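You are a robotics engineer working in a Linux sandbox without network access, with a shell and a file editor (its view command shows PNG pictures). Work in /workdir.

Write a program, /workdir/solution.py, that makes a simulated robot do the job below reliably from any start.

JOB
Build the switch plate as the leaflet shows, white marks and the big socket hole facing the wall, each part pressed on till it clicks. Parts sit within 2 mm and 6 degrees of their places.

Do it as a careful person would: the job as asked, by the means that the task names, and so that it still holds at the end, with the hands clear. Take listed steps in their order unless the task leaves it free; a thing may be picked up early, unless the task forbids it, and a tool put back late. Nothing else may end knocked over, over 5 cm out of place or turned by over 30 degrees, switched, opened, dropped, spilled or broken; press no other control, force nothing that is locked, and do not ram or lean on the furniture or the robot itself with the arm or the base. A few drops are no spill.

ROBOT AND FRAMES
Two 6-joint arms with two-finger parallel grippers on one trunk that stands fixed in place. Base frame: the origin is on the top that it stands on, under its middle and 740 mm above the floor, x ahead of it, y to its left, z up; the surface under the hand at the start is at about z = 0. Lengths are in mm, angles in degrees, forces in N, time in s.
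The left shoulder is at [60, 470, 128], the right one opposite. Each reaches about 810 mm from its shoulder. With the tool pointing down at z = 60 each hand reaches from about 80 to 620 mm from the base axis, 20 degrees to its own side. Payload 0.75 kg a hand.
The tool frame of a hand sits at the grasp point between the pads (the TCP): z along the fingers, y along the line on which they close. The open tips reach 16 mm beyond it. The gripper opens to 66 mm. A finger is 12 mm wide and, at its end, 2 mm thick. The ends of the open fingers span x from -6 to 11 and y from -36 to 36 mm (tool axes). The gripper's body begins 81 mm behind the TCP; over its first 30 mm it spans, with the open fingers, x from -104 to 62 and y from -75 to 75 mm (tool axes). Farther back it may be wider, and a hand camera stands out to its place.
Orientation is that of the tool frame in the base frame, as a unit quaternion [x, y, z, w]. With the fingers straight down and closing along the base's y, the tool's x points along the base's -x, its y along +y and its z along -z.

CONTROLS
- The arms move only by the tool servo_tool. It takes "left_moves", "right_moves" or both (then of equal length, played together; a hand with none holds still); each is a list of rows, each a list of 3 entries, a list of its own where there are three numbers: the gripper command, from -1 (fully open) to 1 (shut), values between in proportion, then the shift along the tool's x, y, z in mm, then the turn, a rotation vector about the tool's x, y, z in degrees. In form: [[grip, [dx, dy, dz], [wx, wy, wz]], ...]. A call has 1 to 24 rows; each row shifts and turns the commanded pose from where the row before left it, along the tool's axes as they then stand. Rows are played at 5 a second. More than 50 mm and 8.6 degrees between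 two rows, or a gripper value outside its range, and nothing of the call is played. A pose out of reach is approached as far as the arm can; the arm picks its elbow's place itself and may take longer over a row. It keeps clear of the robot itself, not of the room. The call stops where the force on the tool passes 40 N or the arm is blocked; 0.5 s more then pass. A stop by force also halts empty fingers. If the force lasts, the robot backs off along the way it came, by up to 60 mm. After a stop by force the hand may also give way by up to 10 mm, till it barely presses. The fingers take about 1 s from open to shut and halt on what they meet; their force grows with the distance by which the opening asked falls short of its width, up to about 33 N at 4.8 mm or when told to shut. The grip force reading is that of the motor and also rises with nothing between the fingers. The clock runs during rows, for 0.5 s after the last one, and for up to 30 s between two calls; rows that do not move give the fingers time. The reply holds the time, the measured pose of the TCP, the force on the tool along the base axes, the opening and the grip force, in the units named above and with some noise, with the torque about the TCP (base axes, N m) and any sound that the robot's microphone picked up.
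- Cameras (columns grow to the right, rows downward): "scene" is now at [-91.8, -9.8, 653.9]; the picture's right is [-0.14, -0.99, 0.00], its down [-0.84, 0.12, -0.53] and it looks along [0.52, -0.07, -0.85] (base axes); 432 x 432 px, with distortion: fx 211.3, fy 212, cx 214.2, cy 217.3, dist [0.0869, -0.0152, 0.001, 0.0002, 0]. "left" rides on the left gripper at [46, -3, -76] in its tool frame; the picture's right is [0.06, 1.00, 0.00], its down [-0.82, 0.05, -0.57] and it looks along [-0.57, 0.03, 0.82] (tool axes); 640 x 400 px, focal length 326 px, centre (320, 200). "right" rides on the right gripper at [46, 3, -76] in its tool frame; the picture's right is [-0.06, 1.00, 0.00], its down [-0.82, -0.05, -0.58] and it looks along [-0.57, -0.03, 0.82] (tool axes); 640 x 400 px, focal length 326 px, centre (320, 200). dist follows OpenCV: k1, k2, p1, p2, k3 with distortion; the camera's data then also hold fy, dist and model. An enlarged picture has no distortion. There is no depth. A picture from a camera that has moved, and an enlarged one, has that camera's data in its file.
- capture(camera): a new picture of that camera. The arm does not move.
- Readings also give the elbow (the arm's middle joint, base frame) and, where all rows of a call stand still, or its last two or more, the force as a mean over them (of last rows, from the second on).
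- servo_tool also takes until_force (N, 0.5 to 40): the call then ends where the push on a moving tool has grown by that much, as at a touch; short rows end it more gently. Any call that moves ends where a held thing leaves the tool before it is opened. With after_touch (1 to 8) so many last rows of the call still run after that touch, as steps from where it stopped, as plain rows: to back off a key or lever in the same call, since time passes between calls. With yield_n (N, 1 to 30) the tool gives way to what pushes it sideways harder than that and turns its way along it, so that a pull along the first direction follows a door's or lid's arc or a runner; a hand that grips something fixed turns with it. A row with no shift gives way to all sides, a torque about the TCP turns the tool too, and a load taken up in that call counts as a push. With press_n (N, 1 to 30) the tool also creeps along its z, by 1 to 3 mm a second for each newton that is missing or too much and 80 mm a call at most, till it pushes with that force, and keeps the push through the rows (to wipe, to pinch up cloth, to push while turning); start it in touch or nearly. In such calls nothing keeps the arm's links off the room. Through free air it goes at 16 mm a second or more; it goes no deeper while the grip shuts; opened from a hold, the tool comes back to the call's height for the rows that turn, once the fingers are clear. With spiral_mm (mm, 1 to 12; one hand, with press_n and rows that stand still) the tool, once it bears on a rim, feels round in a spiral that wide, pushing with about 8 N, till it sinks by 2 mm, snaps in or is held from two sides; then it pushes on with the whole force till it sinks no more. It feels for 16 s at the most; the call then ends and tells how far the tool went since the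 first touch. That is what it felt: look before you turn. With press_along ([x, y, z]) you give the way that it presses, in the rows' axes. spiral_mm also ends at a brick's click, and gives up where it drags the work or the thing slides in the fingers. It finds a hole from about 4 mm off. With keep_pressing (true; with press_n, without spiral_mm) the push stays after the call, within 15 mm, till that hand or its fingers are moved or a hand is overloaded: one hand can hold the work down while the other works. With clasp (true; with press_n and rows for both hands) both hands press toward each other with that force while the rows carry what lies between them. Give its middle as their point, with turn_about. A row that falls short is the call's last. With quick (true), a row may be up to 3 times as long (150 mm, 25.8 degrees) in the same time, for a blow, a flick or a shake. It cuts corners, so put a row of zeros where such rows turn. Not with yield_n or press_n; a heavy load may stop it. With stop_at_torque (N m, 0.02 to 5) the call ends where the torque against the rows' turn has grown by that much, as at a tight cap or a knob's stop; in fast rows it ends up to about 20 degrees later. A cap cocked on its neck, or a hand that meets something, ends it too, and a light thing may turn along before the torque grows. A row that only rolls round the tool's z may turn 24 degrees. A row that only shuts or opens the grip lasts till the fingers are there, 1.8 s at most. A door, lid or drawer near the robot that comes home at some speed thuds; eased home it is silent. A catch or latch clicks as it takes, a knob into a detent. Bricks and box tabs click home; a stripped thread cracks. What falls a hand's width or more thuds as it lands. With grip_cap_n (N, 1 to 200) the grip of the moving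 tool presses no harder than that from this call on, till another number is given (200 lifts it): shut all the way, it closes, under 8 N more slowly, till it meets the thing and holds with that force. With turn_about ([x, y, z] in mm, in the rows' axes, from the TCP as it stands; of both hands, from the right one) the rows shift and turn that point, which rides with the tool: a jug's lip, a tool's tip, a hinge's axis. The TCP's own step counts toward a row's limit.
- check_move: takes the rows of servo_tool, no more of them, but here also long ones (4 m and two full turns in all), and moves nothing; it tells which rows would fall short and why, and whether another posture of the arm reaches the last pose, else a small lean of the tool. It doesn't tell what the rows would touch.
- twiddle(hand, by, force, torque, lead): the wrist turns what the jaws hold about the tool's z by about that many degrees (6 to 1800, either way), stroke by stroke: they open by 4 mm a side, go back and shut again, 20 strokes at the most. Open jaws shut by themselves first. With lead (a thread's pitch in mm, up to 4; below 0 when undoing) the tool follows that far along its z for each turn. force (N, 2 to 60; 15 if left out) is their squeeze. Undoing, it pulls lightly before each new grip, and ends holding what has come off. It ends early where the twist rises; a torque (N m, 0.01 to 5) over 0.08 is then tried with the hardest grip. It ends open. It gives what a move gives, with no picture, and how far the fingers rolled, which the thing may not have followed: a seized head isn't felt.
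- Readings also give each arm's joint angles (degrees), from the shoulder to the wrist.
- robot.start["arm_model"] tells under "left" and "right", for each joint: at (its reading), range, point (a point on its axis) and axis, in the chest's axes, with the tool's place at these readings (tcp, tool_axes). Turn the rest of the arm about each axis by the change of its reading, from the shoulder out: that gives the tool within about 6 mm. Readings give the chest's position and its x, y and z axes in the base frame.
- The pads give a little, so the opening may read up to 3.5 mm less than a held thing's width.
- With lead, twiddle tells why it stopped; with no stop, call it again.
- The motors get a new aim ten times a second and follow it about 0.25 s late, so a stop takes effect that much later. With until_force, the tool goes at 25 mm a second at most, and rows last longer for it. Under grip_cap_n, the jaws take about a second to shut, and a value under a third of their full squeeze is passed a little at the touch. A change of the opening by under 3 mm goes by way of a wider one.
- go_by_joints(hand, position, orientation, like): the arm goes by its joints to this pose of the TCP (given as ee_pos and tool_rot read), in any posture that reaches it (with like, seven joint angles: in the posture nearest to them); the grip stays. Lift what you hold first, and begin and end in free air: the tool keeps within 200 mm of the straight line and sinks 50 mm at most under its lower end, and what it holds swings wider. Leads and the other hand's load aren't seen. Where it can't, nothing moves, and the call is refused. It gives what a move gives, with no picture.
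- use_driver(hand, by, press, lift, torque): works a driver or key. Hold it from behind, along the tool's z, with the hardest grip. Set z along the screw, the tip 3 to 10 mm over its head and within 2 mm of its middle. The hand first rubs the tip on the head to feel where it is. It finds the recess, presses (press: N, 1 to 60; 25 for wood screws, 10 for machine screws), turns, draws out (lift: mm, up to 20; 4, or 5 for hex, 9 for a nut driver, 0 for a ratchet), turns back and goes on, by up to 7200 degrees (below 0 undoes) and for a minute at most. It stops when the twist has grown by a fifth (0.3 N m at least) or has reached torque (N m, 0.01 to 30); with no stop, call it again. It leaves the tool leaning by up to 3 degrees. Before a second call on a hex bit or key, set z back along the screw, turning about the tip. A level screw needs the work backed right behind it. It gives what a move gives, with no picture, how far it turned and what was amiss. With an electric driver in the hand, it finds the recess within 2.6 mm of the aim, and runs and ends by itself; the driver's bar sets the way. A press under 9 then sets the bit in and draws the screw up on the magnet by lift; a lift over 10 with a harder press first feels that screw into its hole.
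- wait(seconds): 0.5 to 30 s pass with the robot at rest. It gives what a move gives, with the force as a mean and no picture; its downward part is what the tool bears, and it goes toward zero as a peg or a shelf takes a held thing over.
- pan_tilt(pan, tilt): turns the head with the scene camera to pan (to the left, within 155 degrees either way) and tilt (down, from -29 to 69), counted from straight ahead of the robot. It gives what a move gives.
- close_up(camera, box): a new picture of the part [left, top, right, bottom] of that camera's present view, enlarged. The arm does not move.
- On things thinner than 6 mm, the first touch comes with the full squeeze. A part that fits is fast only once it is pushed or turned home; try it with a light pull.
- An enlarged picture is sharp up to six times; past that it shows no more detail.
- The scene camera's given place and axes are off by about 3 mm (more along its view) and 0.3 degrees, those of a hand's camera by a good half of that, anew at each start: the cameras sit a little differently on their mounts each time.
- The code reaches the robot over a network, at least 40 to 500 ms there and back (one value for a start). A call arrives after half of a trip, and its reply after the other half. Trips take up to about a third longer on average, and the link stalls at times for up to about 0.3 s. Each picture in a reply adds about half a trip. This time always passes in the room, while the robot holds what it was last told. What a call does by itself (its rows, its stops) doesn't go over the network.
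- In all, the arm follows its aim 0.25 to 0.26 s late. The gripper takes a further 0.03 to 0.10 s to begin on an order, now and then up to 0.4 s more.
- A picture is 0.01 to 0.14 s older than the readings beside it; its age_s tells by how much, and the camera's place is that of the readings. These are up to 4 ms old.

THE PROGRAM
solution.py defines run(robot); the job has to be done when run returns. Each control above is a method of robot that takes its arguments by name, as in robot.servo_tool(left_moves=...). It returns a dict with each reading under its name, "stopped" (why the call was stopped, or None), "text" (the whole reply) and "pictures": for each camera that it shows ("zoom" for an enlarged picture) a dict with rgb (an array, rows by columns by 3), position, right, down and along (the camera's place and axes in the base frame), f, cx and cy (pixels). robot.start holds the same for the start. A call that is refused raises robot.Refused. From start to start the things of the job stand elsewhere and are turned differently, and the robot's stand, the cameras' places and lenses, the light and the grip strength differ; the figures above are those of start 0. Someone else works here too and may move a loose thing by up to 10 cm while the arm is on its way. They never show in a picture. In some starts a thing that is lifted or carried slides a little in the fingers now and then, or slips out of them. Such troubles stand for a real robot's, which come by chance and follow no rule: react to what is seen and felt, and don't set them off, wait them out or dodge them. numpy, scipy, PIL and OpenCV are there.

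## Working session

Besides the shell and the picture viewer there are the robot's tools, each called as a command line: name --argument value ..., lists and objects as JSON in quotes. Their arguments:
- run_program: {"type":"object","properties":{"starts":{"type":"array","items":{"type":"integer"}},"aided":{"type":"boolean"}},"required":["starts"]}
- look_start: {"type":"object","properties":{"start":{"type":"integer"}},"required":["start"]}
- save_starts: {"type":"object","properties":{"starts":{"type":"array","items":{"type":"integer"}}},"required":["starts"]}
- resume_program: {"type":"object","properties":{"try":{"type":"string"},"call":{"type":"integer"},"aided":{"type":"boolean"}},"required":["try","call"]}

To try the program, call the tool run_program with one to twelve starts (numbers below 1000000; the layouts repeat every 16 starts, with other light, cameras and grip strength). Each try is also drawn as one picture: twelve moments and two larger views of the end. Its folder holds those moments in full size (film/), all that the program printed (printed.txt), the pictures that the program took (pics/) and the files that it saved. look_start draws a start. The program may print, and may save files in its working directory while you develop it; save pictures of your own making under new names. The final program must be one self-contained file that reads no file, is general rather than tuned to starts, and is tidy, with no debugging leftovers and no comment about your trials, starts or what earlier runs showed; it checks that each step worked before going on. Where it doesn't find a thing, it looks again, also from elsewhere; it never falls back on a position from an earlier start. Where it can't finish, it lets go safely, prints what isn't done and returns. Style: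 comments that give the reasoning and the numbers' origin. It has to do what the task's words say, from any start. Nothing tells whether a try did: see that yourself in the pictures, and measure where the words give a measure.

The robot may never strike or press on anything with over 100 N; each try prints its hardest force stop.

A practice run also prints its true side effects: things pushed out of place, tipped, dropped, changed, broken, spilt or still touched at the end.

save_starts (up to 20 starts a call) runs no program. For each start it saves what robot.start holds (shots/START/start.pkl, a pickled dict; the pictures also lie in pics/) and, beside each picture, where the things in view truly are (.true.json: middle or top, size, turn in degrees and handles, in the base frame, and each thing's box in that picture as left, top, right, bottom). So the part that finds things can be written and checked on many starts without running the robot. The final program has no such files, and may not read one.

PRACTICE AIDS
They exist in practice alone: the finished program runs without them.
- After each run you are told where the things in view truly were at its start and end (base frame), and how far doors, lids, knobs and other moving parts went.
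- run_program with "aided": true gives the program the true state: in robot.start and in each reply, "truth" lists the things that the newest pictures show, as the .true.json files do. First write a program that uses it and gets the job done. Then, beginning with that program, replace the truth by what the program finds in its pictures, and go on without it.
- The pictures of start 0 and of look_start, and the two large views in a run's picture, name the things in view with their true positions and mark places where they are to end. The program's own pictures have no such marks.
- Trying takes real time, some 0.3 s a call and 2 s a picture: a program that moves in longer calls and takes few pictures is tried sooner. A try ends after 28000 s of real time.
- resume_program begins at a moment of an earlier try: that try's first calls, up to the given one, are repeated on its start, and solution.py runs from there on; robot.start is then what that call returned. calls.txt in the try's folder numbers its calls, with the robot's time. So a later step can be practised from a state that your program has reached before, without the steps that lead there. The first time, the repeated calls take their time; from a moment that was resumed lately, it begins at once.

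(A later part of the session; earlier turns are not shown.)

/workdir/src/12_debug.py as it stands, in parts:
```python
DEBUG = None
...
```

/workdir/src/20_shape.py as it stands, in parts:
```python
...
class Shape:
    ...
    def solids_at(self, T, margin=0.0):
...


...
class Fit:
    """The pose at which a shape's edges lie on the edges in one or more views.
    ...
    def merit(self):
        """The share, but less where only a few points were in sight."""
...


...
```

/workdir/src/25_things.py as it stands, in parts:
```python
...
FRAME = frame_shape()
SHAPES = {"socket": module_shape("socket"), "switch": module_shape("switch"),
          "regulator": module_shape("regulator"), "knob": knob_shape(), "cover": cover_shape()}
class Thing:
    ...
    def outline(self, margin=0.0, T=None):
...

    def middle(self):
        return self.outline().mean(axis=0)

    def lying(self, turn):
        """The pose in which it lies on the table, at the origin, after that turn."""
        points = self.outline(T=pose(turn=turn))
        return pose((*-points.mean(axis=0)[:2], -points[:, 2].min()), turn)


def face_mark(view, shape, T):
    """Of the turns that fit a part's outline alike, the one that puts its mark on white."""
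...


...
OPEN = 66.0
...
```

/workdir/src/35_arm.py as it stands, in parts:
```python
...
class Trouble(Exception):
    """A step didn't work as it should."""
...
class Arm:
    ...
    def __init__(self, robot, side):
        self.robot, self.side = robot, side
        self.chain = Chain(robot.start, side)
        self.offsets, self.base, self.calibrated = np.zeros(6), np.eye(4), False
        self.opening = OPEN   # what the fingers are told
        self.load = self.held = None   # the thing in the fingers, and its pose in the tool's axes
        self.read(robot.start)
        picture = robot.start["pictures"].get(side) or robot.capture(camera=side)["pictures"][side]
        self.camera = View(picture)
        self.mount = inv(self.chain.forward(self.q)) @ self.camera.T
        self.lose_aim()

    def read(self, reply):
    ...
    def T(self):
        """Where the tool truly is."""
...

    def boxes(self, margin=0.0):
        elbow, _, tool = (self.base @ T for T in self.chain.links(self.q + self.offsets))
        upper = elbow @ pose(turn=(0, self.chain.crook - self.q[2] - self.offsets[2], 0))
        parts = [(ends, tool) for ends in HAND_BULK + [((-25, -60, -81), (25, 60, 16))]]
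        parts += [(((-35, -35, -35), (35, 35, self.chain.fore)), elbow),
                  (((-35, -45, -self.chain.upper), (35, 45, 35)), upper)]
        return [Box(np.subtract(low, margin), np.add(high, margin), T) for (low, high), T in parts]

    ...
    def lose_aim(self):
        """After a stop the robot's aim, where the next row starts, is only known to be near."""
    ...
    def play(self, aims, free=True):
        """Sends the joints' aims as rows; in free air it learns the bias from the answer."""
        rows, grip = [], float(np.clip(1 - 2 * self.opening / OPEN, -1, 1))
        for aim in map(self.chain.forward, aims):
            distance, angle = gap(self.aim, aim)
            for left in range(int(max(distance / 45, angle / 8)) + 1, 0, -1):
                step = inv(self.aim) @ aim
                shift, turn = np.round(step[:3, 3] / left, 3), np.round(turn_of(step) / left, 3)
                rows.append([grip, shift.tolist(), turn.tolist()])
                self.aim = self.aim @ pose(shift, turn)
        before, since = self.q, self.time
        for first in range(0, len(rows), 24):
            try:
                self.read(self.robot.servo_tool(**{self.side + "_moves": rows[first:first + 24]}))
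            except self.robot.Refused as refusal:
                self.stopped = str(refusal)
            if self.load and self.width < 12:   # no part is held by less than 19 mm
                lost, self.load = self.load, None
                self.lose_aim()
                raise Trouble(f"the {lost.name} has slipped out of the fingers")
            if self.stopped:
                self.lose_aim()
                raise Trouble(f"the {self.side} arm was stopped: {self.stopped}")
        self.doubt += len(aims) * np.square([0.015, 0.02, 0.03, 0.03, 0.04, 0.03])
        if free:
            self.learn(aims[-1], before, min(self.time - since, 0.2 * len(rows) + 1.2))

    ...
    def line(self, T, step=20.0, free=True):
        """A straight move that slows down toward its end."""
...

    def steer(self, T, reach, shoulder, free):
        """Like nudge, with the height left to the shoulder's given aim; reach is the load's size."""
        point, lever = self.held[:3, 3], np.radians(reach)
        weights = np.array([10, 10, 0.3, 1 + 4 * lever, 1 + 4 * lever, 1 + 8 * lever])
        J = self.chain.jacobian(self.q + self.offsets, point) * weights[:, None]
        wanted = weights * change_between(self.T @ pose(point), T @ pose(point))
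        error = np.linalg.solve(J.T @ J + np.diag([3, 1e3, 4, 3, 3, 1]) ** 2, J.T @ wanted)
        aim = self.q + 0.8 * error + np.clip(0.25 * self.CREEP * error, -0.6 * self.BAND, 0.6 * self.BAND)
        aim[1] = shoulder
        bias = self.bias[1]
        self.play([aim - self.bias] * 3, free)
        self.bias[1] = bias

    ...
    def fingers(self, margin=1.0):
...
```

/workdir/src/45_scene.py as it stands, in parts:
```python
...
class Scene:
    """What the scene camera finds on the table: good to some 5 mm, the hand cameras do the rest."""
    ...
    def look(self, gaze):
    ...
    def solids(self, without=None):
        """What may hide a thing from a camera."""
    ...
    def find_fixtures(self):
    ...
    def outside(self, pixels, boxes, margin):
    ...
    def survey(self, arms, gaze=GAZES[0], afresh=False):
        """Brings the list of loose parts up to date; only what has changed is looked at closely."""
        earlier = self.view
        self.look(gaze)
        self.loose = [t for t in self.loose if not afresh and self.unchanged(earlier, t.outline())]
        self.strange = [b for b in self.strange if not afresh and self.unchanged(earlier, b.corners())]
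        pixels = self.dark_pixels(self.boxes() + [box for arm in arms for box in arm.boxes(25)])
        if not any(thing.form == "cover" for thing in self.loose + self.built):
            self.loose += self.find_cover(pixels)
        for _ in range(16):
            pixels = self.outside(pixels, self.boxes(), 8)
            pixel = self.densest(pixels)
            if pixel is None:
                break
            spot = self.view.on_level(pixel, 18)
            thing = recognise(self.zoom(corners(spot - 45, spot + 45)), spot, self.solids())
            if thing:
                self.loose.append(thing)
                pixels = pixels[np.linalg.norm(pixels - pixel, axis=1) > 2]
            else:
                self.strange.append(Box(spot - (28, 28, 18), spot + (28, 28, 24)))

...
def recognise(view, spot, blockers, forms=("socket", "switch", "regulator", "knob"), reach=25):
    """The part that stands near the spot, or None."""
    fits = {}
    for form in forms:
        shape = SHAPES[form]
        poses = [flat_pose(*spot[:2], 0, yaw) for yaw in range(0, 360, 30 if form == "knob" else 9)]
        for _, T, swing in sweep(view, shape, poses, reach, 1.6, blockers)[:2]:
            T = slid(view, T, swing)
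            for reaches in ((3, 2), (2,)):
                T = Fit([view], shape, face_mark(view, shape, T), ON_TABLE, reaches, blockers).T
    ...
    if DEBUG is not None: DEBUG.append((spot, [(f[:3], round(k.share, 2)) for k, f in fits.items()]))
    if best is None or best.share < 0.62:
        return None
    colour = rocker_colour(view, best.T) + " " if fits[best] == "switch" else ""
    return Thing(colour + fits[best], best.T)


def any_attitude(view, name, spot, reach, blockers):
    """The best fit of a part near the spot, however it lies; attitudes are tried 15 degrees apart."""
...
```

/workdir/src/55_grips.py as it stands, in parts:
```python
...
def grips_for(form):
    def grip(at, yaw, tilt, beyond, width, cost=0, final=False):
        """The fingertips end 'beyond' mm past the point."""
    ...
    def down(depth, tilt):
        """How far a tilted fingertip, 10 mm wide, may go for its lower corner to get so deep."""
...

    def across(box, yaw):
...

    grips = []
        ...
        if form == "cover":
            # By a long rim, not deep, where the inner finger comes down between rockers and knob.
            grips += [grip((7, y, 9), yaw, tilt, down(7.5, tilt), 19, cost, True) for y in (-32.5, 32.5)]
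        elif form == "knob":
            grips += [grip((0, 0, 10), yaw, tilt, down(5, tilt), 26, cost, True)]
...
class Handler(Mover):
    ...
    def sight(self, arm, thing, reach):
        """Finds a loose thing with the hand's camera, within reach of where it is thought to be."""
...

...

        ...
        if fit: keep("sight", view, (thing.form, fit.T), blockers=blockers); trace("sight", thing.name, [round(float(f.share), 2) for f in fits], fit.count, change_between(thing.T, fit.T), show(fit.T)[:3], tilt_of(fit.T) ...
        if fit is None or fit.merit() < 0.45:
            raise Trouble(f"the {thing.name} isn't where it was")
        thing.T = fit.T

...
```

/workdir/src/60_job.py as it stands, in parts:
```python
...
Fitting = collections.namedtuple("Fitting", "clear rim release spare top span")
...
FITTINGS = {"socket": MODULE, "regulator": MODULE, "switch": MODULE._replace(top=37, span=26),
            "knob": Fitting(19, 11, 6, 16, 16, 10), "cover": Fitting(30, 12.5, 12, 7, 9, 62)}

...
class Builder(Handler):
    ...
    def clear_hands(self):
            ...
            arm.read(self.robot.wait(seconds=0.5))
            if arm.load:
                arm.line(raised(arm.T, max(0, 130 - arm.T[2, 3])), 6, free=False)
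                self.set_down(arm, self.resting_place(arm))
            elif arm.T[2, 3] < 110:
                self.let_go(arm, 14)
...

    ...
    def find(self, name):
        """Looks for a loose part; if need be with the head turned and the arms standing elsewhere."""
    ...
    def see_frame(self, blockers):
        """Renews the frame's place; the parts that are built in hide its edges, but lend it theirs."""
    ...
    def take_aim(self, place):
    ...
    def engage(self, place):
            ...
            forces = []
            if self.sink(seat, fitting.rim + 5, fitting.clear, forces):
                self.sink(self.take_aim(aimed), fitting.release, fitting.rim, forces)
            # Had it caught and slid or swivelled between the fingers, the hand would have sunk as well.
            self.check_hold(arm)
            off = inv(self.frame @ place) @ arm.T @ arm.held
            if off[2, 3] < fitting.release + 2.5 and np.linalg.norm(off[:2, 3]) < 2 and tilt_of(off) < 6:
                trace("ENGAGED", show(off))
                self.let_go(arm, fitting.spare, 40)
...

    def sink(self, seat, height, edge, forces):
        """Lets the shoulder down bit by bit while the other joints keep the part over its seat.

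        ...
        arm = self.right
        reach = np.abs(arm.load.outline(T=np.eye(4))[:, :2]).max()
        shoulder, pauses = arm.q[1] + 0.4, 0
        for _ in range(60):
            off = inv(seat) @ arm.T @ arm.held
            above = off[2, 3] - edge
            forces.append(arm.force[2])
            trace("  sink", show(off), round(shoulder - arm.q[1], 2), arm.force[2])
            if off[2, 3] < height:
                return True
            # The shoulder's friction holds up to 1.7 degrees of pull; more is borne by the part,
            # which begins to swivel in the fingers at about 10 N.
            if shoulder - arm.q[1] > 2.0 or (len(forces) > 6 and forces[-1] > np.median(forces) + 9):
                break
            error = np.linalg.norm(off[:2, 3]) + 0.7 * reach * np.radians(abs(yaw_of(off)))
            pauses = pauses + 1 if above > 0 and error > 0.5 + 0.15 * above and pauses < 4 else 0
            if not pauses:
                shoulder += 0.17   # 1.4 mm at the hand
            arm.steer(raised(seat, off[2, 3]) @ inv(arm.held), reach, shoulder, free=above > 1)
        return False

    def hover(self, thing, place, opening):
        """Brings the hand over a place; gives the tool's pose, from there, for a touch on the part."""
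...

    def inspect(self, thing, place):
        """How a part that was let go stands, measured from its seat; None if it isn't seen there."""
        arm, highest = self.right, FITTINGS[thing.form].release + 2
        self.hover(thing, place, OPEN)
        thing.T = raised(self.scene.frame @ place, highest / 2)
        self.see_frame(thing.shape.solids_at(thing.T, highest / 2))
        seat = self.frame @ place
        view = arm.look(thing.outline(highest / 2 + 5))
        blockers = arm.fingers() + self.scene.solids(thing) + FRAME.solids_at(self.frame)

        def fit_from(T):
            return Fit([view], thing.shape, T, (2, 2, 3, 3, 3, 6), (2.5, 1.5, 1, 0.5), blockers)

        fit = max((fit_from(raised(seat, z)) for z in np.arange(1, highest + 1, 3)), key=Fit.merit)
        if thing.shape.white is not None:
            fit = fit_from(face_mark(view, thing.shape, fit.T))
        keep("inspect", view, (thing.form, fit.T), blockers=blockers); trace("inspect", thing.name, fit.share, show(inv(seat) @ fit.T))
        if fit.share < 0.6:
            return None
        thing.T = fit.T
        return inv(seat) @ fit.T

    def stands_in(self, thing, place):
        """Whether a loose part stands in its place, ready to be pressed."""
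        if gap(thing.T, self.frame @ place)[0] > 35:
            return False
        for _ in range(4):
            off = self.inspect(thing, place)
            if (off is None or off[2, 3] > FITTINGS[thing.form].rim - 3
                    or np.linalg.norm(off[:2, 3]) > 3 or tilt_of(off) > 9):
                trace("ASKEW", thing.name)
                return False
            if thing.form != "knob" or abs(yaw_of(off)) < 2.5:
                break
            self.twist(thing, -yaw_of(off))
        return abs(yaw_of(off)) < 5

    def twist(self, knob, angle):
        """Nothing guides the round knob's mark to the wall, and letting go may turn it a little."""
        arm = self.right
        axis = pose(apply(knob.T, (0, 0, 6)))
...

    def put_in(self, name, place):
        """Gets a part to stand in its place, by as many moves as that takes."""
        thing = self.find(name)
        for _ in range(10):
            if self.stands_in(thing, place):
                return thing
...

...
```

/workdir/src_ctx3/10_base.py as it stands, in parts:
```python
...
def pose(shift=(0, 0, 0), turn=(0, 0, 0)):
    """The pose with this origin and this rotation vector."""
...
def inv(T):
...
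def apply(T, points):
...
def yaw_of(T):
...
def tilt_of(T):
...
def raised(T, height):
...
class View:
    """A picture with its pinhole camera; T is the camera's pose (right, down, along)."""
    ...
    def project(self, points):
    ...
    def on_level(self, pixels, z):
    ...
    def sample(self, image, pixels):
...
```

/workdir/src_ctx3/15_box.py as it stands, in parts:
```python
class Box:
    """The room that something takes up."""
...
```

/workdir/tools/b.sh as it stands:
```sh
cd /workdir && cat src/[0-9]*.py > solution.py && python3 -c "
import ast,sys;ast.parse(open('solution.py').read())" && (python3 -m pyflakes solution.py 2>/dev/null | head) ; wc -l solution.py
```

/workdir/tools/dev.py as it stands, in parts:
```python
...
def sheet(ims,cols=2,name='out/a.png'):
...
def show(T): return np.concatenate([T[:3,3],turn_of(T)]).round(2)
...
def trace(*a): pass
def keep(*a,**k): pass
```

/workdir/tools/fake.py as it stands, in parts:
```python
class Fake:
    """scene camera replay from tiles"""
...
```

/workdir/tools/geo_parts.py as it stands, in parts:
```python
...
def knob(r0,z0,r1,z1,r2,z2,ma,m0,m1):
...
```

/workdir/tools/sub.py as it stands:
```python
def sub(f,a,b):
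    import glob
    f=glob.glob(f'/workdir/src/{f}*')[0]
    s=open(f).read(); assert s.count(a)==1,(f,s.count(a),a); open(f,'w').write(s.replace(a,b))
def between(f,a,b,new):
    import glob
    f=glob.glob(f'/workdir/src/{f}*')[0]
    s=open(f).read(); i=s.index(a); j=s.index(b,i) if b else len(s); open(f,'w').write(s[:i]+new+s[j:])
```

```bash
cd /workdir && cp -r src src_ctx4 && cat > /tmp/e1.py <<'EOF'
exec(open('/workdir/tools/sub.py').read())
# shadows in the cover's window are no things
sub('25','''    def middle(self):''','''    def hull(self):
        points = self.outline(T=np.eye(4))
        return Box(points.min(axis=0), points.max(axis=0), self.T)

    def middle(self):''')
sub('45','''            pixels = self.outside(pixels, self.boxes(), 8)
''','''            # The hull takes in the cover's window, where its shadow shows.
            pixels = self.outside(pixels, self.boxes() + [thing.hull() for thing in self.loose], 8)
''')
# a lost part stays listed as the load till the hand is cleared
sub('35','''                lost, self.load = self.load, None
                self.lose_aim()
                raise Trouble(f"the {lost.name} has slipped out of the fingers")''','''                self.lose_aim()
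                raise Trouble(f"the {self.load.name} has slipped out of the fingers")''')
sub('35','''            if self.load and self.width < 12:   # no part is held by less than 19 mm
''','''            if self.load and not self.holds():
''')
sub('35','''    def boxes(self, margin=0.0):
        elbow,''','''    def holds(self):
        return self.load is not None and self.width > 12   # no part is held by less than 19 mm

    def boxes(self, margin=0.0):
        elbow,''')
sub('60','''            if arm.load:
                arm.line(''','''            if arm.holds():
                arm.line(''')
sub('60','''            elif arm.T[2, 3] < 110:''','''            elif arm.load or arm.T[2, 3] < 110:''')
sub('55','''        if fit is None or fit.merit() < 0.45:
''','''        if fit is None or fit.merit() < 0.45:
            self.scene.loose.remove(thing)
''')
sub('60','''"cover": Fitting(30, 12.5, 12, 7, 9, 62)}''','''"cover": Fitting(30, 11.5, 13, 7, 9, 62)}''')
sub('60','''            if self.sink(seat, fitting.rim + 5, fitting.clear, forces):
                self.sink(self.take_aim(aimed), fitting.release, fitting.rim, forces)
''','''            if self.sink(seat, fitting.rim + 5.5, fitting.clear, forces):
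                seat = self.take_aim(aimed)
                self.sink(seat, fitting.release, fitting.rim, forces)
''')
sub('60','''            off = inv(self.frame @ place) @ arm.T @ arm.held
            if off[2, 3] < fitting.release + 2.5 and np.linalg.norm(off[:2, 3]) < 2 and tilt_of(off) < 6:
''','''            off = inv(seat) @ arm.T @ arm.held
            # The cover is let go before anything guides it, so it has to be in line by itself.
            guided = off[2, 3] < fitting.rim - 2 and np.linalg.norm(off[:2, 3]) < 3
            if off[2, 3] < fitting.release + 2.5 and tilt_of(off) < 6 and (guided or arm.load.stray(off) < 1.2):
''')
between('60','''        reach = np.abs(arm.load.outline(T=np.eye(4))[:, :2]).max()
''','''    def hover(''','''        shoulder, pauses = arm.q[1] + 0.4, 0
        for _ in range(60):
            off = inv(seat) @ arm.T @ arm.held
            above, error = off[2, 3] - edge, arm.load.stray(off)
            forces.append(arm.force[2])
            trace("  sink", show(off), round(shoulder - arm.q[1], 2), arm.force[2])
            if off[2, 3] < height and (above < 0 or error < 0.9):
                return True
            # The shoulder's friction holds up to 1.7 degrees of pull; more is borne by the part,
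            # which begins to swivel in the fingers at about 10 N.
            if shoulder - arm.q[1] > 2.0 or (len(forces) > 6 and forces[-1] > np.median(forces) + 9):
                break
            pauses = pauses + 1 if above > 0 and error > 0.5 + 0.15 * above and pauses < 4 else 0
            if not pauses:
                shoulder += 0.17   # 1.4 mm at the hand
            arm.steer(raised(seat, off[2, 3]) @ inv(arm.held), shoulder, free=above > 1)
        return False

''')
sub('35','''    def steer(self, T, reach, shoulder, free):
        """Like nudge, with the height left to the shoulder's given aim; reach is the load's size."""
        point, lever = self.held[:3, 3], np.radians(reach)
''','''    def steer(self, T, shoulder, free):
        """Like nudge, for the foot of the load, with the height left to the shoulder's given aim."""
        point, lever = self.held[:3, 3], np.radians(self.load.reach())
''')
sub('25','''    def lying(self, turn):''','''    def reach(self):
        return self.hull().half[:2].max()

    def stray(self, off):
        """How far a shift and a turn take it out of line; the turn counts at most of its length."""
        return np.linalg.norm(off[:2, 3]) + 0.7 * self.reach() * np.radians(abs(yaw_of(off)))

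    def lying(self, turn):''')
between('60','''    def inspect(self, thing, place):''','''    def twist(''','''    def inspect(self, thing, place):
        """How a part that was let go over its place stands, measured from its seat."""
        arm, highest = self.right, FITTINGS[thing.form].release + 2
        self.hover(thing, place, OPEN)
        thing.T = raised(self.scene.frame @ place, highest / 2)
        self.see_frame(thing.shape.solids_at(thing.T, highest / 2))
        seat = self.frame @ place
        view = arm.look(thing.outline(highest / 2 + 5))
        blockers = arm.fingers() + self.scene.solids(thing) + FRAME.solids_at(self.frame)

        def fit_from(T):
            return Fit([view], thing.shape, T, (2, 2, 3, 3, 3, 6), (2.5, 1.5, 1, 0.5), blockers)

        guesses = [raised(seat, z) for z in np.arange(1, highest + 1, 3)]
        # A cover that has caught on the modules with one of its rims slopes like this.
        guesses += [seat @ pose((0, 0, 6), way * np.array(slope))
                    for slope in ((10, 0, 0), (0, 3, 0)) for way in (-1, 1)]
        fit = max(map(fit_from, guesses), key=Fit.merit)
        if thing.shape.white is not None:
            fit = fit_from(face_mark(view, thing.shape, fit.T))
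        keep("inspect", view, (thing.form, fit.T), blockers=blockers); trace("inspect", thing.name, fit.share, show(inv(seat) @ fit.T))
        if fit.share > 0.7:
            thing.T = fit.T
        else:
            self.sight(arm, thing, 25)
        return inv(seat) @ thing.T

    def is_over(self, thing, place):
        off = inv(self.frame @ place) @ thing.T
        return np.linalg.norm(off[:2, 3]) < 10 and tilt_of(off) < 20

    def stands_in(self, thing, place):
        """Whether a part that is over its place stands in it, ready to be pressed."""
        for _ in range(4):
            off = self.inspect(thing, place)
            slope = np.ptp(thing.outline(T=np.eye(4))[:, :2] @ off[2, :2])
            if off[2, 3] > FITTINGS[thing.form].rim - 3 or np.linalg.norm(off[:2, 3]) > 3 or slope > 7 or tilt_of(off) > 12:
                trace("ASKEW", thing.name)
                return False
            if thing.form != "knob" or abs(yaw_of(off)) < 2.5:
                break
            self.twist(thing, -yaw_of(off))
        return abs(yaw_of(off)) < 5

''')
sub('60','''        thing = self.find(name)
        for _ in range(10):
            if self.stands_in(thing, place):''','''        there = [thing for thing in self.scene.loose if thing.name == name and self.is_over(thing, place)]
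        thing = there[0] if there else self.find(name)
        for _ in range(10):
            if self.is_over(thing, place) and self.stands_in(thing, place):''')
sub('55','''            # By a long rim, not deep, where the inner finger comes down between rockers and knob.
            grips += [grip((7, y, 9), yaw, tilt, down(7.5, tilt), 19, cost, True) for y in (-32.5, 32.5)]
''','''            # By a long rim, not deep, where the inner finger comes down between rockers and knob;
            # less deep still if the rim lies on the modules.
            grips += [grip((7, y, 9), yaw, tilt, down(depth, tilt), 19, cost + worse, True)
                      for y in (-32.5, 32.5) for depth, worse in ((7.5, 0), (5.5, 100))]
''')
EOF
python3 /tmp/e1.py && sh tools/b.sh && cat > /tmp/k.py <<'EOF'
exec(open('/workdir/tools/dev.py').read()); exec(open('/workdir/tools/fake.py').read())
class A:
    def __init__(s,y): s.y=y
    def boxes(s,m): return [Box((-50,s.y-100,210),(440,s.y+100,600))]
old=recognise
def recognise(view,spot,bl):
    t=old(view,spot,bl)
    if t:
        w=view.sample(view.log,view.project(apply(t.T,t.shape.white))).mean(0)
        b=t.boxes()[0]; pts=apply(b.T,np.array(list(itertools.product(*np.linspace(-.7*b.half,.7*b.half,4).T))))
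        d=np.median(view.sample(view.log,view.project(pts)),axis=0); m=np.median(view.log,axis=(0,1))
        R.append((t.name,*(w-m),*(d-m)))
    return t
R=[]
for s in range(16):
    r=Fake(s); r.wait=lambda **k:0
    sc=Scene(r); sc.find_fixtures(); sc.survey([A(470),A(-470)]); print(s,len(sc.loose),[b.T[:2,3].round().tolist() for b in sc.strange],end=';')
print()
for n in sorted({r[0] for r in R}):
    a=np.array([r[1:] for r in R if r[0]==n]); print(n,len(a),a.min(0),a.max(0))
EOF
time python3 /tmp/k.py; ls runs/022_start125/pics | grep -E "^8[56].*png"
```

```text
1855 solution.py
0 8 [];1 8 [];2 8 [];3 8 [];4 8 [];5 8 [[723.0, -533.0]];6 8 [[458.0, -228.0]];7 8 [[720.0, -538.0]];8 7 [];9 8 [];10 8 [];11 8 [];12 8 [[550.0, -481.0]];13 8 [[715.0, -524.0]];14 8 [[717.0, -528.0]];15 8 [];
black switch 32 [ 0.19  0.24  0.32 -0.99 -0.93 -0.81] [ 0.37  0.45  0.54 -0.75 -0.67 -0.55]
blue switch 16 [ 0.25  0.32  0.42 -0.88 -0.42  0.15] [ 0.37  0.44  0.54 -0.72 -0.32  0.24]
knob 16 [ 0.16  0.24  0.36 -1.29 -1.24 -1.14] [ 0.28  0.37  0.49 -1.11 -1.03 -0.91]
red switch 15 [ 0.28  0.32  0.4   0.02 -0.81 -0.78] [ 0.41  0.42  0.52  0.14 -0.64 -0.61]
regulator 16 [ 0.08  0.14  0.23 -1.18 -1.09 -0.93] [ 0.41  0.48  0.58 -0.94 -0.84 -0.72]
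socket 16 [-0.48 -0.37 -0.2  -0.78 -0.68 -0.52] [-0.07  0.04  0.19 -0.56 -0.46 -0.31]
860_zoom.png
861_right.png
867_zoom.png
real	1m29.671s
user	1m34.672s
sys	0m2.601s
```

```bash
cd /workdir && sed -n '851,860p' runs/022_start125/calls.txt | cut -c1-150; ls runs/022_start125/pics | grep -E "^9[0-3].*png" | tr '\n' ' '; cat > /tmp/k.py <<'EOF'
exec(open('/workdir/tools/dev.py').read())
def load(p):
    d=json.load(open(p.replace('.png','.json'))); d['rgb']=cv2.imread(p)[...,::-1]; return d
ims=[]
for p in sorted(glob.glob('/workdir/runs/022_start125/pics/9[012]*_zoom.png')):
    d=load(p)
    if d['rgb'].shape[0]!=432: continue
    print(p[-12:],{k:v for k,v in d.items() if k!='rgb'} if not ims else '')
    ims.append(cv2.resize(d['rgb'][...,::-1],(216,216)))
sheet(ims,6)
EOF
python3 /tmp/k.py
```

```text
851 1160.2 s servo_tool
852 1161.1 s go_by_joints
853 1163.2 s servo_tool
854 1164.1 s go_by_joints
855 1165.6 s pan_tilt
856 1166.7 s wait
857 1166.8 s capture
858 1167.1 s close_up
859 1168.2 s close_up
860 1169.8 s close_up
903_scene.png 910_scene.png 911_zoom.png 912_zoom.png 913_zoom.png 920_scene.png 921_zoom.png 928_scene.png 929_zoom.png 930_zoom.png 935_scene.png 936_zoom.png 911_zoom.png {'position': [-104.8, -46.4, 657.6], 'right': [-0.6438, -0.7652, 0.0], 'down': [-0.6269, 0.5274, -0.5735], 'along': [0.4388, -0.3692, -0.8192], 'f': 1068.1, 'cx': 366.6, 'cy': 619.8, 'age_s': 0.034}
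912_zoom.png 
913_zoom.png 
921_zoom.png 
929_zoom.png 
```

View /workdir/out/a.png

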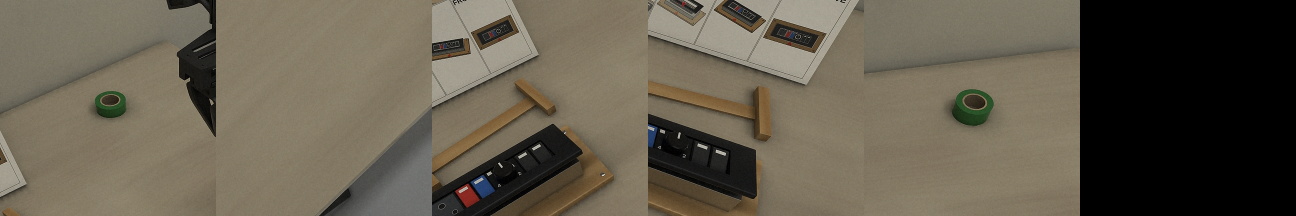

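```bash
cd /workdir && grep -n "def hull\|def holds\|def is_over\|def stray" src/*.py && cat > /tmp/k.py <<'EOF'
exec(open('/workdir/tools/dev.py').read())
def load(p):
    d=json.load(open(p.replace('.png','.json'))); d['rgb']=cv2.imread(p)[...,::-1]; return d
for n,px in (('911',(220,206)),('929',(218,212))):
    v=View(load(f'/workdir/runs/022_start125/pics/{n}_zoom.png')); DEBUG=[]
    t=recognise(v,v.on_level(px,18),[])
    print(DEBUG)
    if t: print(t.name, v.sample(v.log,v.project(apply(t.T,t.shape.white))).mean(0)-np.percentile(v.log,30,axis=(0,1)))
EOF
python3 /tmp/k.py
```

```text
src/25_things.py:119:    def hull(self):
src/25_things.py:129:    def stray(self, off):
src/35_arm.py:84:    def holds(self):
src/60_job.py:188:    def is_over(self, thing, place):
[(array([ 719.12, -548.19,   18.  ]), [('soc', np.float64(0.32)), ('soc', np.float64(0.34)), ('swi', np.float64(0.37)), ('swi', np.float64(0.45)), ('reg', np.float64(0.41)), ('reg', np.float64(0.41)), ('kno', np.float64(0.55)), ('kno', np.float64(0.54))])]
[(array([ 719.29, -549.22,   18.  ]), [('soc', np.float64(0.34)), ('soc', np.float64(0.31)), ('swi', np.float64(0.37)), ('swi', np.float64(0.39)), ('reg', np.float64(0.33)), ('reg', np.float64(0.38)), ('kno', np.float64(0.58)), ('kno', np.float64(0.59))])]
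```

```bash
cd /workdir && cat > /tmp/e2.py <<'EOF'
exec(open('/workdir/tools/sub.py').read())
sub('45','''    if best is None or best.share < 0.62:
        return None
''','''    if best is None or best.share < 0.62:
        return None
    # The hole of a roll of tape looks much like the knob, but has no mark that is whiter than wood.
    mark = view.sample(view.log, view.project(apply(best.T, SHAPES[fits[best]].white)))
    if fits[best] == "knob" and mark[:, 2].mean() < np.percentile(view.log[..., 2], 30):
        return None
''')
EOF
python3 /tmp/e2.py && sh tools/b.sh
```

```text
1859 solution.py
```

run_program --starts '[128,131,132,133,134,135,136,138,140,141,142,143]'

```text
start 128: the program ran to its end; ended at 1162 s after 851 calls; force stops 0; side effects: none; picture: runs/023_start128/film.png
truly, at the start (base frame, mm): socket module middle [497.0, 118.0, 18.0], turned 152.0 degrees; red switch module middle [548.0, -449.0, 19.0], turned -82.0 degrees; blue switch module middle [174.0, 5.0, 19.0], turned -71.0 degrees; fan regulator module middle [261.0, -369.0, 23.0], turned -115.0 degrees; black switch module middle [345.0, 262.0, 19.0], turned 69.0 degrees; black switch module middle [398.0, -478.0, 19.0], turned 107.0 degrees; fan knob middle [387.0, 46.0, 8.0], turned -125.0 degrees; cover plate middle [511.0, -81.0, 15.0], turned -92.0 degrees; cover rest middle [488.0, -162.0, 8.0], turned -90.0 degrees; switch plate leaflet middle [682.0, -147.0, 133.0], turned -91.0 degrees
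truly, at the end (base frame, mm): socket module middle [340.0, -82.0, 40.0], turned -90.0 degrees; red switch module middle [340.0, -116.0, 41.0], turned -90.0 degrees; blue switch module middle [340.0, -139.0, 40.0], turned -90.0 degrees; fan regulator module middle [340.0, -172.0, 45.0], turned -90.0 degrees; black switch module middle [340.0, -229.0, 41.0], turned -90.0 degrees; black switch module middle [340.0, -206.0, 40.0], turned -90.0 degrees; fan knob middle [340.0, -172.0, 66.0], turned -91.0 degrees; cover plate middle [340.0, -150.0, 51.0], turned -90.0 degrees; cover rest middle [486.0, -162.0, 8.0], turned -89.0 degrees

start 131: the program ran to its end; ended at 1186 s after 866 calls; force stops 0; side effects: none; picture: runs/023_start131/film.png
truly, at the start (base frame, mm): socket module middle [400.0, 104.0, 18.0], turned -37.0 degrees; red switch module middle [78.0, -237.0, 19.0], turned 108.0 degrees; blue switch module middle [139.0, 36.0, 19.0], turned -47.0 degrees; fan regulator module middle [343.0, -409.0, 23.0], turned -38.0 degrees; black switch module middle [99.0, -174.0, 19.0], turned 90.0 degrees; black switch module middle [224.0, -506.0, 19.0], turned -6.0 degrees; fan knob middle [169.0, 101.0, 8.0], turned 149.0 degrees; cover plate middle [443.0, -96.0, 21.0], turned -96.0 degrees; cover rest middle [443.0, -96.0, 8.0], turned -96.0 degrees; switch plate leaflet middle [622.0, -144.0, 133.0], turned -89.0 degrees; parts bin middle [620.0, 350.0, 63.0], turned -90.0 degrees
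truly, at the end (base frame, mm): socket module middle [290.0, -83.0, 40.0], turned -90.0 degrees; red switch module middle [290.0, -116.0, 41.0], turned -90.0 degrees; blue switch module middle [290.0, -139.0, 40.0], turned -90.0 degrees; fan regulator module middle [290.0, -172.0, 45.0], turned -90.0 degrees; black switch module middle [290.0, -206.0, 41.0], turned -90.0 degrees; black switch module middle [290.0, -229.0, 41.0], turned -90.0 degrees; fan knob middle [290.0, -173.0, 66.0], turned -89.0 degrees; cover plate middle [290.0, -150.0, 51.0], turned 90.0 degrees; parts bin middle [620.0, 350.0, 63.0], turned -90.0 degrees; insulating tape middle [620.0, -600.0, 10.0], turned -90.0 degrees
Setback: the red switch isn't where it was

start 132: the program ran to its end; ended at 1131 s after 866 calls; force stops 0; side effects: none; picture: runs/023_start132/film.png
truly, at the start (base frame, mm): socket module middle [485.0, 82.0, 18.0], turned -52.0 degrees; red switch module middle [574.0, -486.0, 19.0], turned -63.0 degrees; blue switch module middle [184.0, -69.0, 19.0], turned -126.0 degrees; fan regulator module middle [253.0, -172.0, 23.0], turned -101.0 degrees; black switch module middle [484.0, 207.0, 19.0], turned 116.0 degrees; black switch module middle [311.0, -386.0, 19.0], turned 15.0 degrees; fan knob middle [285.0, 95.0, 8.0], turned -35.0 degrees; cover plate middle [490.0, -99.0, 19.0], turned -91.0 degrees; cover rest middle [534.0, -154.0, 8.0], turned -90.0 degrees; switch plate leaflet middle [711.0, -169.0, 133.0], turned -85.0 degrees
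truly, at the end (base frame, mm): socket module middle [390.0, -82.0, 40.0], turned -90.0 degrees; red switch module middle [390.0, -116.0, 41.0], turned -90.0 degrees; blue switch module middle [390.0, -139.0, 40.0], turned -90.0 degrees; fan regulator module middle [390.0, -172.0, 45.0], turned -90.0 degrees; black switch module middle [390.0, -229.0, 41.0], turned -90.0 degrees; black switch module middle [390.0, -206.0, 40.0], turned -90.0 degrees; fan knob middle [390.0, -172.0, 66.0], turned -91.0 degrees; cover plate middle [390.0, -150.0, 51.0], turned -90.0 degrees
Setback: the socket isn't where it was

start 133: the program ran to its end; ended at 1061 s after 821 calls; force stops 0; side effects: none; picture: runs/023_start133/film.png
truly, at the start (base frame, mm): socket module middle [640.0, 178.0, 18.0], turned 167.0 degrees; red switch module middle [361.0, -275.0, 19.0], turned 118.0 degrees; blue switch module middle [276.0, 107.0, 19.0], turned -81.0 degrees; fan regulator module middle [329.0, -364.0, 23.0], turned -9.0 degrees; black switch module middle [553.0, 65.0, 19.0], turned 119.0 degrees; black switch module middle [400.0, -427.0, 19.0], turned 120.0 degrees; fan knob middle [334.0, 246.0, 8.0], turned 166.0 degrees; cover plate middle [534.0, -112.0, 21.0], turned -93.0 degrees; cover rest middle [534.0, -112.0, 8.0], turned -93.0 degrees; switch plate leaflet middle [699.0, -146.0, 133.0], turned -90.0 degrees
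truly, at the end (base frame, mm): socket module middle [390.0, -32.0, 40.0], turned -90.0 degrees; red switch module middle [390.0, -66.0, 41.0], turned -90.0 degrees; blue switch module middle [390.0, -89.0, 40.0], turned -90.0 degrees; fan regulator module middle [390.0, -122.0, 45.0], turned -90.0 degrees; black switch module middle [390.0, -156.0, 40.0], turned -90.0 degrees; black switch module middle [390.0, -179.0, 41.0], turned -90.0 degrees; fan knob middle [390.0, -122.0, 66.0], turned -90.0 degrees; cover plate middle [390.0, -100.0, 51.0], turned -90.0 degrees

start 134: the program ran to its end; ended at 1034 s after 810 calls; force stops 0; side effects: none; picture: runs/023_start134/film.png
truly, at the start (base frame, mm): socket module middle [440.0, 110.0, 18.0], turned -50.0 degrees; red switch module middle [398.0, -367.0, 19.0], turned 102.0 degrees; blue switch module middle [206.0, -198.0, 19.0], turned -76.0 degrees; fan regulator module middle [233.0, -349.0, 23.0], turned -38.0 degrees; black switch module middle [193.0, -88.0, 19.0], turned -15.0 degrees; black switch module middle [401.0, -451.0, 19.0], turned 124.0 degrees; fan knob middle [326.0, 200.0, 8.0], turned 149.0 degrees; cover plate middle [481.0, -100.0, 17.0], turned 81.0 degrees; cover rest middle [483.0, -147.0, 8.0], turned -93.0 degrees; switch plate leaflet middle [663.0, -95.0, 133.0], turned -89.0 degrees
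truly, at the end (base frame, mm): socket module middle [340.0, -83.0, 40.0], turned -90.0 degrees; red switch module middle [340.0, -116.0, 41.0], turned -90.0 degrees; blue switch module middle [340.0, -139.0, 40.0], turned -90.0 degrees; fan regulator module middle [340.0, -173.0, 45.0], turned -90.0 degrees; black switch module middle [340.0, -206.0, 40.0], turned -90.0 degrees; black switch module middle [340.0, -229.0, 41.0], turned -90.0 degrees; fan knob middle [340.0, -173.0, 66.0], turned -91.0 degrees; cover plate middle [340.0, -150.0, 51.0], turned 90.0 degrees; cover rest middle [483.0, -147.0, 8.0], turned -93.0 degrees
Setback: the socket isn't where it was

start 135: the program ran to its end; ended at 1202 s after 877 calls; force stops 1, the hardest at 40 N; side effects: none; picture: runs/023_start135/film.png
truly, at the start (base frame, mm): socket module middle [118.0, 85.0, 18.0], turned -3.0 degrees; red switch module middle [196.0, -157.0, 19.0], turned 133.0 degrees; blue switch module middle [516.0, 78.0, 19.0], turned 47.0 degrees; fan regulator module middle [504.0, -349.0, 23.0], turned 69.0 degrees; black switch module middle [250.0, 230.0, 19.0], turned 109.0 degrees; black switch module middle [294.0, -267.0, 19.0], turned 96.0 degrees; fan knob middle [192.0, 9.0, 8.0], turned -45.0 degrees; cover plate middle [504.0, -109.0, 21.0], turned -99.0 degrees; cover rest middle [524.0, -99.0, 8.0], turned -90.0 degrees; switch plate leaflet middle [713.0, -72.0, 133.0], turned -95.0 degrees; parts bin middle [720.0, 400.0, 63.0], turned -90.0 degrees
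truly, at the end (base frame, mm): socket module middle [390.0, -33.0, 40.0], turned -90.0 degrees; red switch module middle [390.0, -66.0, 41.0], turned -90.0 degrees; blue switch module middle [390.0, -89.0, 41.0], turned -90.0 degrees; fan regulator module middle [390.0, -123.0, 45.0], turned -90.0 degrees; black switch module middle [390.0, -179.0, 41.0], turned -90.0 degrees; black switch module middle [390.0, -156.0, 41.0], turned -90.0 degrees; fan knob middle [390.0, -123.0, 66.0], turned -91.0 degrees; cover plate middle [390.0, -100.0, 51.0], turned -90.0 degrees
Setback: the right arm was stopped: stopped in row 4 (right hand): the force on the tool passed its limit at 40 N (the readings are from after the stop); the commanded pose is now the measured one

start 136: the program ran to its end; ended at 1054 s after 827 calls; force stops 0; side effects: none; picture: runs/023_start136/film.png
truly, at the start (base frame, mm): socket module middle [474.0, 62.0, 18.0], turned 53.0 degrees; red switch module middle [286.0, -542.0, 19.0], turned 139.0 degrees; blue switch module middle [455.0, 203.0, 19.0], turned 92.0 degrees; fan regulator module middle [553.0, -370.0, 23.0], turned 68.0 degrees; black switch module middle [267.0, -67.0, 19.0], turned -104.0 degrees; black switch module middle [413.0, -464.0, 19.0], turned -65.0 degrees; fan knob middle [402.0, 64.0, 8.0], turned -146.0 degrees; cover plate middle [310.0, -283.0, 12.0], turned 126.0 degrees; cover rest middle [535.0, -150.0, 8.0], turned -90.0 degrees; parts bin middle [720.0, 350.0, 63.0], turned -90.0 degrees; switch plate leaflet middle [732.0, -202.0, 133.0], turned -90.0 degrees
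truly, at the end (base frame, mm): socket module middle [390.0, -82.0, 40.0], turned -90.0 degrees; red switch module middle [390.0, -116.0, 41.0], turned -90.0 degrees; blue switch module middle [390.0, -139.0, 40.0], turned -90.0 degrees; fan regulator module middle [390.0, -173.0, 45.0], turned -90.0 degrees; black switch module middle [390.0, -206.0, 40.0], turned -90.0 degrees; black switch module middle [390.0, -229.0, 41.0], turned -90.0 degrees; fan knob middle [390.0, -173.0, 66.0], turned -92.0 degrees; cover plate middle [390.0, -150.0, 51.0], turned 90.0 degrees

start 138: the program ran to its end; ended at 912 s after 717 calls; force stops 0; side effects: none; picture: runs/023_start138/film.png
truly, at the start (base frame, mm): socket module middle [480.0, 308.0, 18.0], turned -50.0 degrees; red switch module middle [432.0, -330.0, 19.0], turned -170.0 degrees; blue switch module middle [307.0, 183.0, 19.0], turned 154.0 degrees; fan regulator module middle [368.0, -416.0, 23.0], turned 96.0 degrees; black switch module middle [425.0, 151.0, 19.0], turned 166.0 degrees; black switch module middle [210.0, -482.0, 19.0], turned -18.0 degrees; fan knob middle [215.0, 207.0, 8.0], turned -79.0 degrees; cover plate middle [476.0, -29.0, 21.0], turned -82.0 degrees; insulating tape middle [670.0, -550.0, 10.0], turned -90.0 degrees
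truly, at the end (base frame, mm): socket module middle [340.0, -32.0, 40.0], turned -90.0 degrees; red switch module middle [340.0, -66.0, 41.0], turned -90.0 degrees; blue switch module middle [340.0, -89.0, 40.0], turned -90.0 degrees; fan regulator module middle [340.0, -123.0, 45.0], turned -90.0 degrees; black switch module middle [340.0, -156.0, 40.0], turned -90.0 degrees; black switch module middle [340.0, -179.0, 41.0], turned -90.0 degrees; fan knob middle [215.0, 207.0, 8.0], turned -79.0 degrees; cover plate middle [476.0, -29.0, 21.0], turned -82.0 degrees; parts bin middle [670.0, 400.0, 63.0], turned -90.0 degrees; insulating tape middle [670.0, -550.0, 10.0], turned -90.0 degrees
Setback: no hand can get at the knob
Setback: no hand can get at the knob
Setback: no hand can get at the knob
Setback: no hand can get at the knob
Setback: no hand can get at the knob
Setback: no hand can get at the knob
Not built in: knob, cover

start 140: the program ran to its end; ended at 1108 s after 858 calls; force stops 0; side effects: none; picture: runs/023_start140/film.png
truly, at the start (base frame, mm): socket module middle [307.0, 136.0, 18.0], turned -19.0 degrees; red switch module middle [156.0, -201.0, 19.0], turned 45.0 degrees; blue switch module middle [408.0, 125.0, 19.0], turned -72.0 degrees; fan regulator module middle [111.0, -120.0, 23.0], turned -76.0 degrees; black switch module middle [49.0, 249.0, 19.0], turned -163.0 degrees; black switch module middle [462.0, -268.0, 19.0], turned -15.0 degrees; fan knob middle [114.0, 307.0, 8.0], turned 97.0 degrees; cover plate middle [350.0, -98.0, 15.0], turned 88.0 degrees; insulating tape middle [570.0, -500.0, 10.0], turned -90.0 degrees; parts bin middle [570.0, 450.0, 63.0], turned -90.0 degrees
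truly, at the end (base frame, mm): socket module middle [240.0, 17.0, 40.0], turned -90.0 degrees; red switch module middle [240.0, -16.0, 40.0], turned -90.0 degrees; blue switch module middle [240.0, -39.0, 40.0], turned -90.0 degrees; fan regulator module middle [240.0, -72.0, 45.0], turned -90.0 degrees; black switch module middle [240.0, -129.0, 41.0], turned -90.0 degrees; black switch module middle [240.0, -106.0, 41.0], turned -90.0 degrees; fan knob middle [240.0, -73.0, 66.0], turned -91.0 degrees; cover plate middle [240.0, -50.0, 51.0], turned -90.0 degrees; parts bin middle [570.0, 450.0, 63.0], turned -90.0 degrees; insulating tape middle [570.0, -500.0, 10.0], turned -90.0 degrees

start 141: the program ran to its end; ended at 1100 s after 865 calls; force stops 0; side effects: none; picture: runs/023_start141/film.png
truly, at the start (base frame, mm): socket module middle [272.0, -102.0, 18.0], turned -34.0 degrees; red switch module middle [279.0, -224.0, 19.0], turned 48.0 degrees; blue switch module middle [242.0, 94.0, 19.0], turned -113.0 degrees; fan regulator module middle [471.0, -391.0, 23.0], turned 54.0 degrees; black switch module middle [343.0, 139.0, 19.0], turned 146.0 degrees; black switch module middle [345.0, -315.0, 19.0], turned 108.0 degrees; fan knob middle [482.0, 203.0, 8.0], turned -153.0 degrees; cover plate middle [512.0, 33.0, 15.0], turned 81.0 degrees; cover rest middle [532.0, -139.0, 8.0], turned -84.0 degrees; switch plate leaflet middle [731.0, -93.0, 133.0], turned -91.0 degrees
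truly, at the end (base frame, mm): socket module middle [390.0, -32.0, 40.0], turned -90.0 degrees; red switch module middle [390.0, -66.0, 40.0], turned -90.0 degrees; blue switch module middle [390.0, -89.0, 41.0], turned -90.0 degrees; fan regulator module middle [390.0, -122.0, 45.0], turned -90.0 degrees; black switch module middle [390.0, -179.0, 40.0], turned -90.0 degrees; black switch module middle [390.0, -156.0, 41.0], turned -90.0 degrees; fan knob middle [390.0, -122.0, 66.0], turned -90.0 degrees; cover plate middle [390.0, -100.0, 51.0], turned -90.0 degrees

start 142: the program ran to its end; ended at 1249 s after 826 calls; force stops 0; side effects: none; picture: runs/023_start142/film.png
truly, at the start (base frame, mm): socket module middle [352.0, 113.0, 18.0], turned -155.0 degrees; red switch module middle [449.0, -450.0, 19.0], turned -154.0 degrees; blue switch module middle [466.0, 145.0, 19.0], turned -158.0 degrees; fan regulator module middle [470.0, -382.0, 23.0], turned -170.0 degrees; black switch module middle [579.0, 63.0, 19.0], turned 44.0 degrees; black switch module middle [433.0, -314.0, 19.0], turned -101.0 degrees; fan knob middle [286.0, 40.0, 8.0], turned 11.0 degrees; cover plate middle [206.0, -51.0, 5.0], turned -63.0 degrees; cover rest middle [535.0, -100.0, 8.0], turned -90.0 degrees; switch plate leaflet middle [713.0, -211.0, 133.0], turned -95.0 degrees
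truly, at the end (base frame, mm): socket module middle [390.0, -32.0, 40.0], turned -90.0 degrees; red switch module middle [390.0, -66.0, 40.0], turned -90.0 degrees; blue switch module middle [390.0, -89.0, 41.0], turned -90.0 degrees; fan regulator module middle [390.0, -122.0, 45.0], turned -90.0 degrees; black switch module middle [390.0, -179.0, 40.0], turned -90.0 degrees; black switch module middle [390.0, -156.0, 41.0], turned -90.0 degrees; fan knob middle [390.0, -122.0, 66.0], turned -90.0 degrees; cover plate middle [390.0, -100.0, 51.0], turned 90.0 degrees
Setback: the regulator isn't where it was

start 143: the program ran to its end; ended at 1214 s after 835 calls; force stops 0; side effects: none; picture: runs/023_start143/film.png
truly, at the start (base frame, mm): socket module middle [369.0, 146.0, 18.0], turned 83.0 degrees; red switch module middle [245.0, -77.0, 19.0], turned 47.0 degrees; blue switch module middle [160.0, -116.0, 19.0], turned -89.0 degrees; fan regulator module middle [429.0, -401.0, 23.0], turned 50.0 degrees; black switch module middle [489.0, 135.0, 19.0], turned 24.0 degrees; black switch module middle [201.0, -212.0, 19.0], turned 44.0 degrees; fan knob middle [250.0, 160.0, 8.0], turned -131.0 degrees; cover plate middle [466.0, -167.0, 17.0], turned 90.0 degrees; cover rest middle [468.0, -132.0, 8.0], turned -91.0 degrees; switch plate leaflet middle [658.0, -125.0, 133.0], turned -94.0 degrees
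truly, at the end (base frame, mm): socket module middle [340.0, -82.0, 40.0], turned -90.0 degrees; red switch module middle [340.0, -116.0, 41.0], turned -90.0 degrees; blue switch module middle [340.0, -139.0, 41.0], turned -90.0 degrees; fan regulator module middle [340.0, -172.0, 45.0], turned -90.0 degrees; black switch module middle [340.0, -229.0, 41.0], turned -90.0 degrees; black switch module middle [340.0, -206.0, 41.0], turned -90.0 degrees; fan knob middle [340.0, -172.0, 66.0], turned -90.0 degrees; cover plate middle [340.0, -150.0, 51.0], turned -90.0 degrees
```

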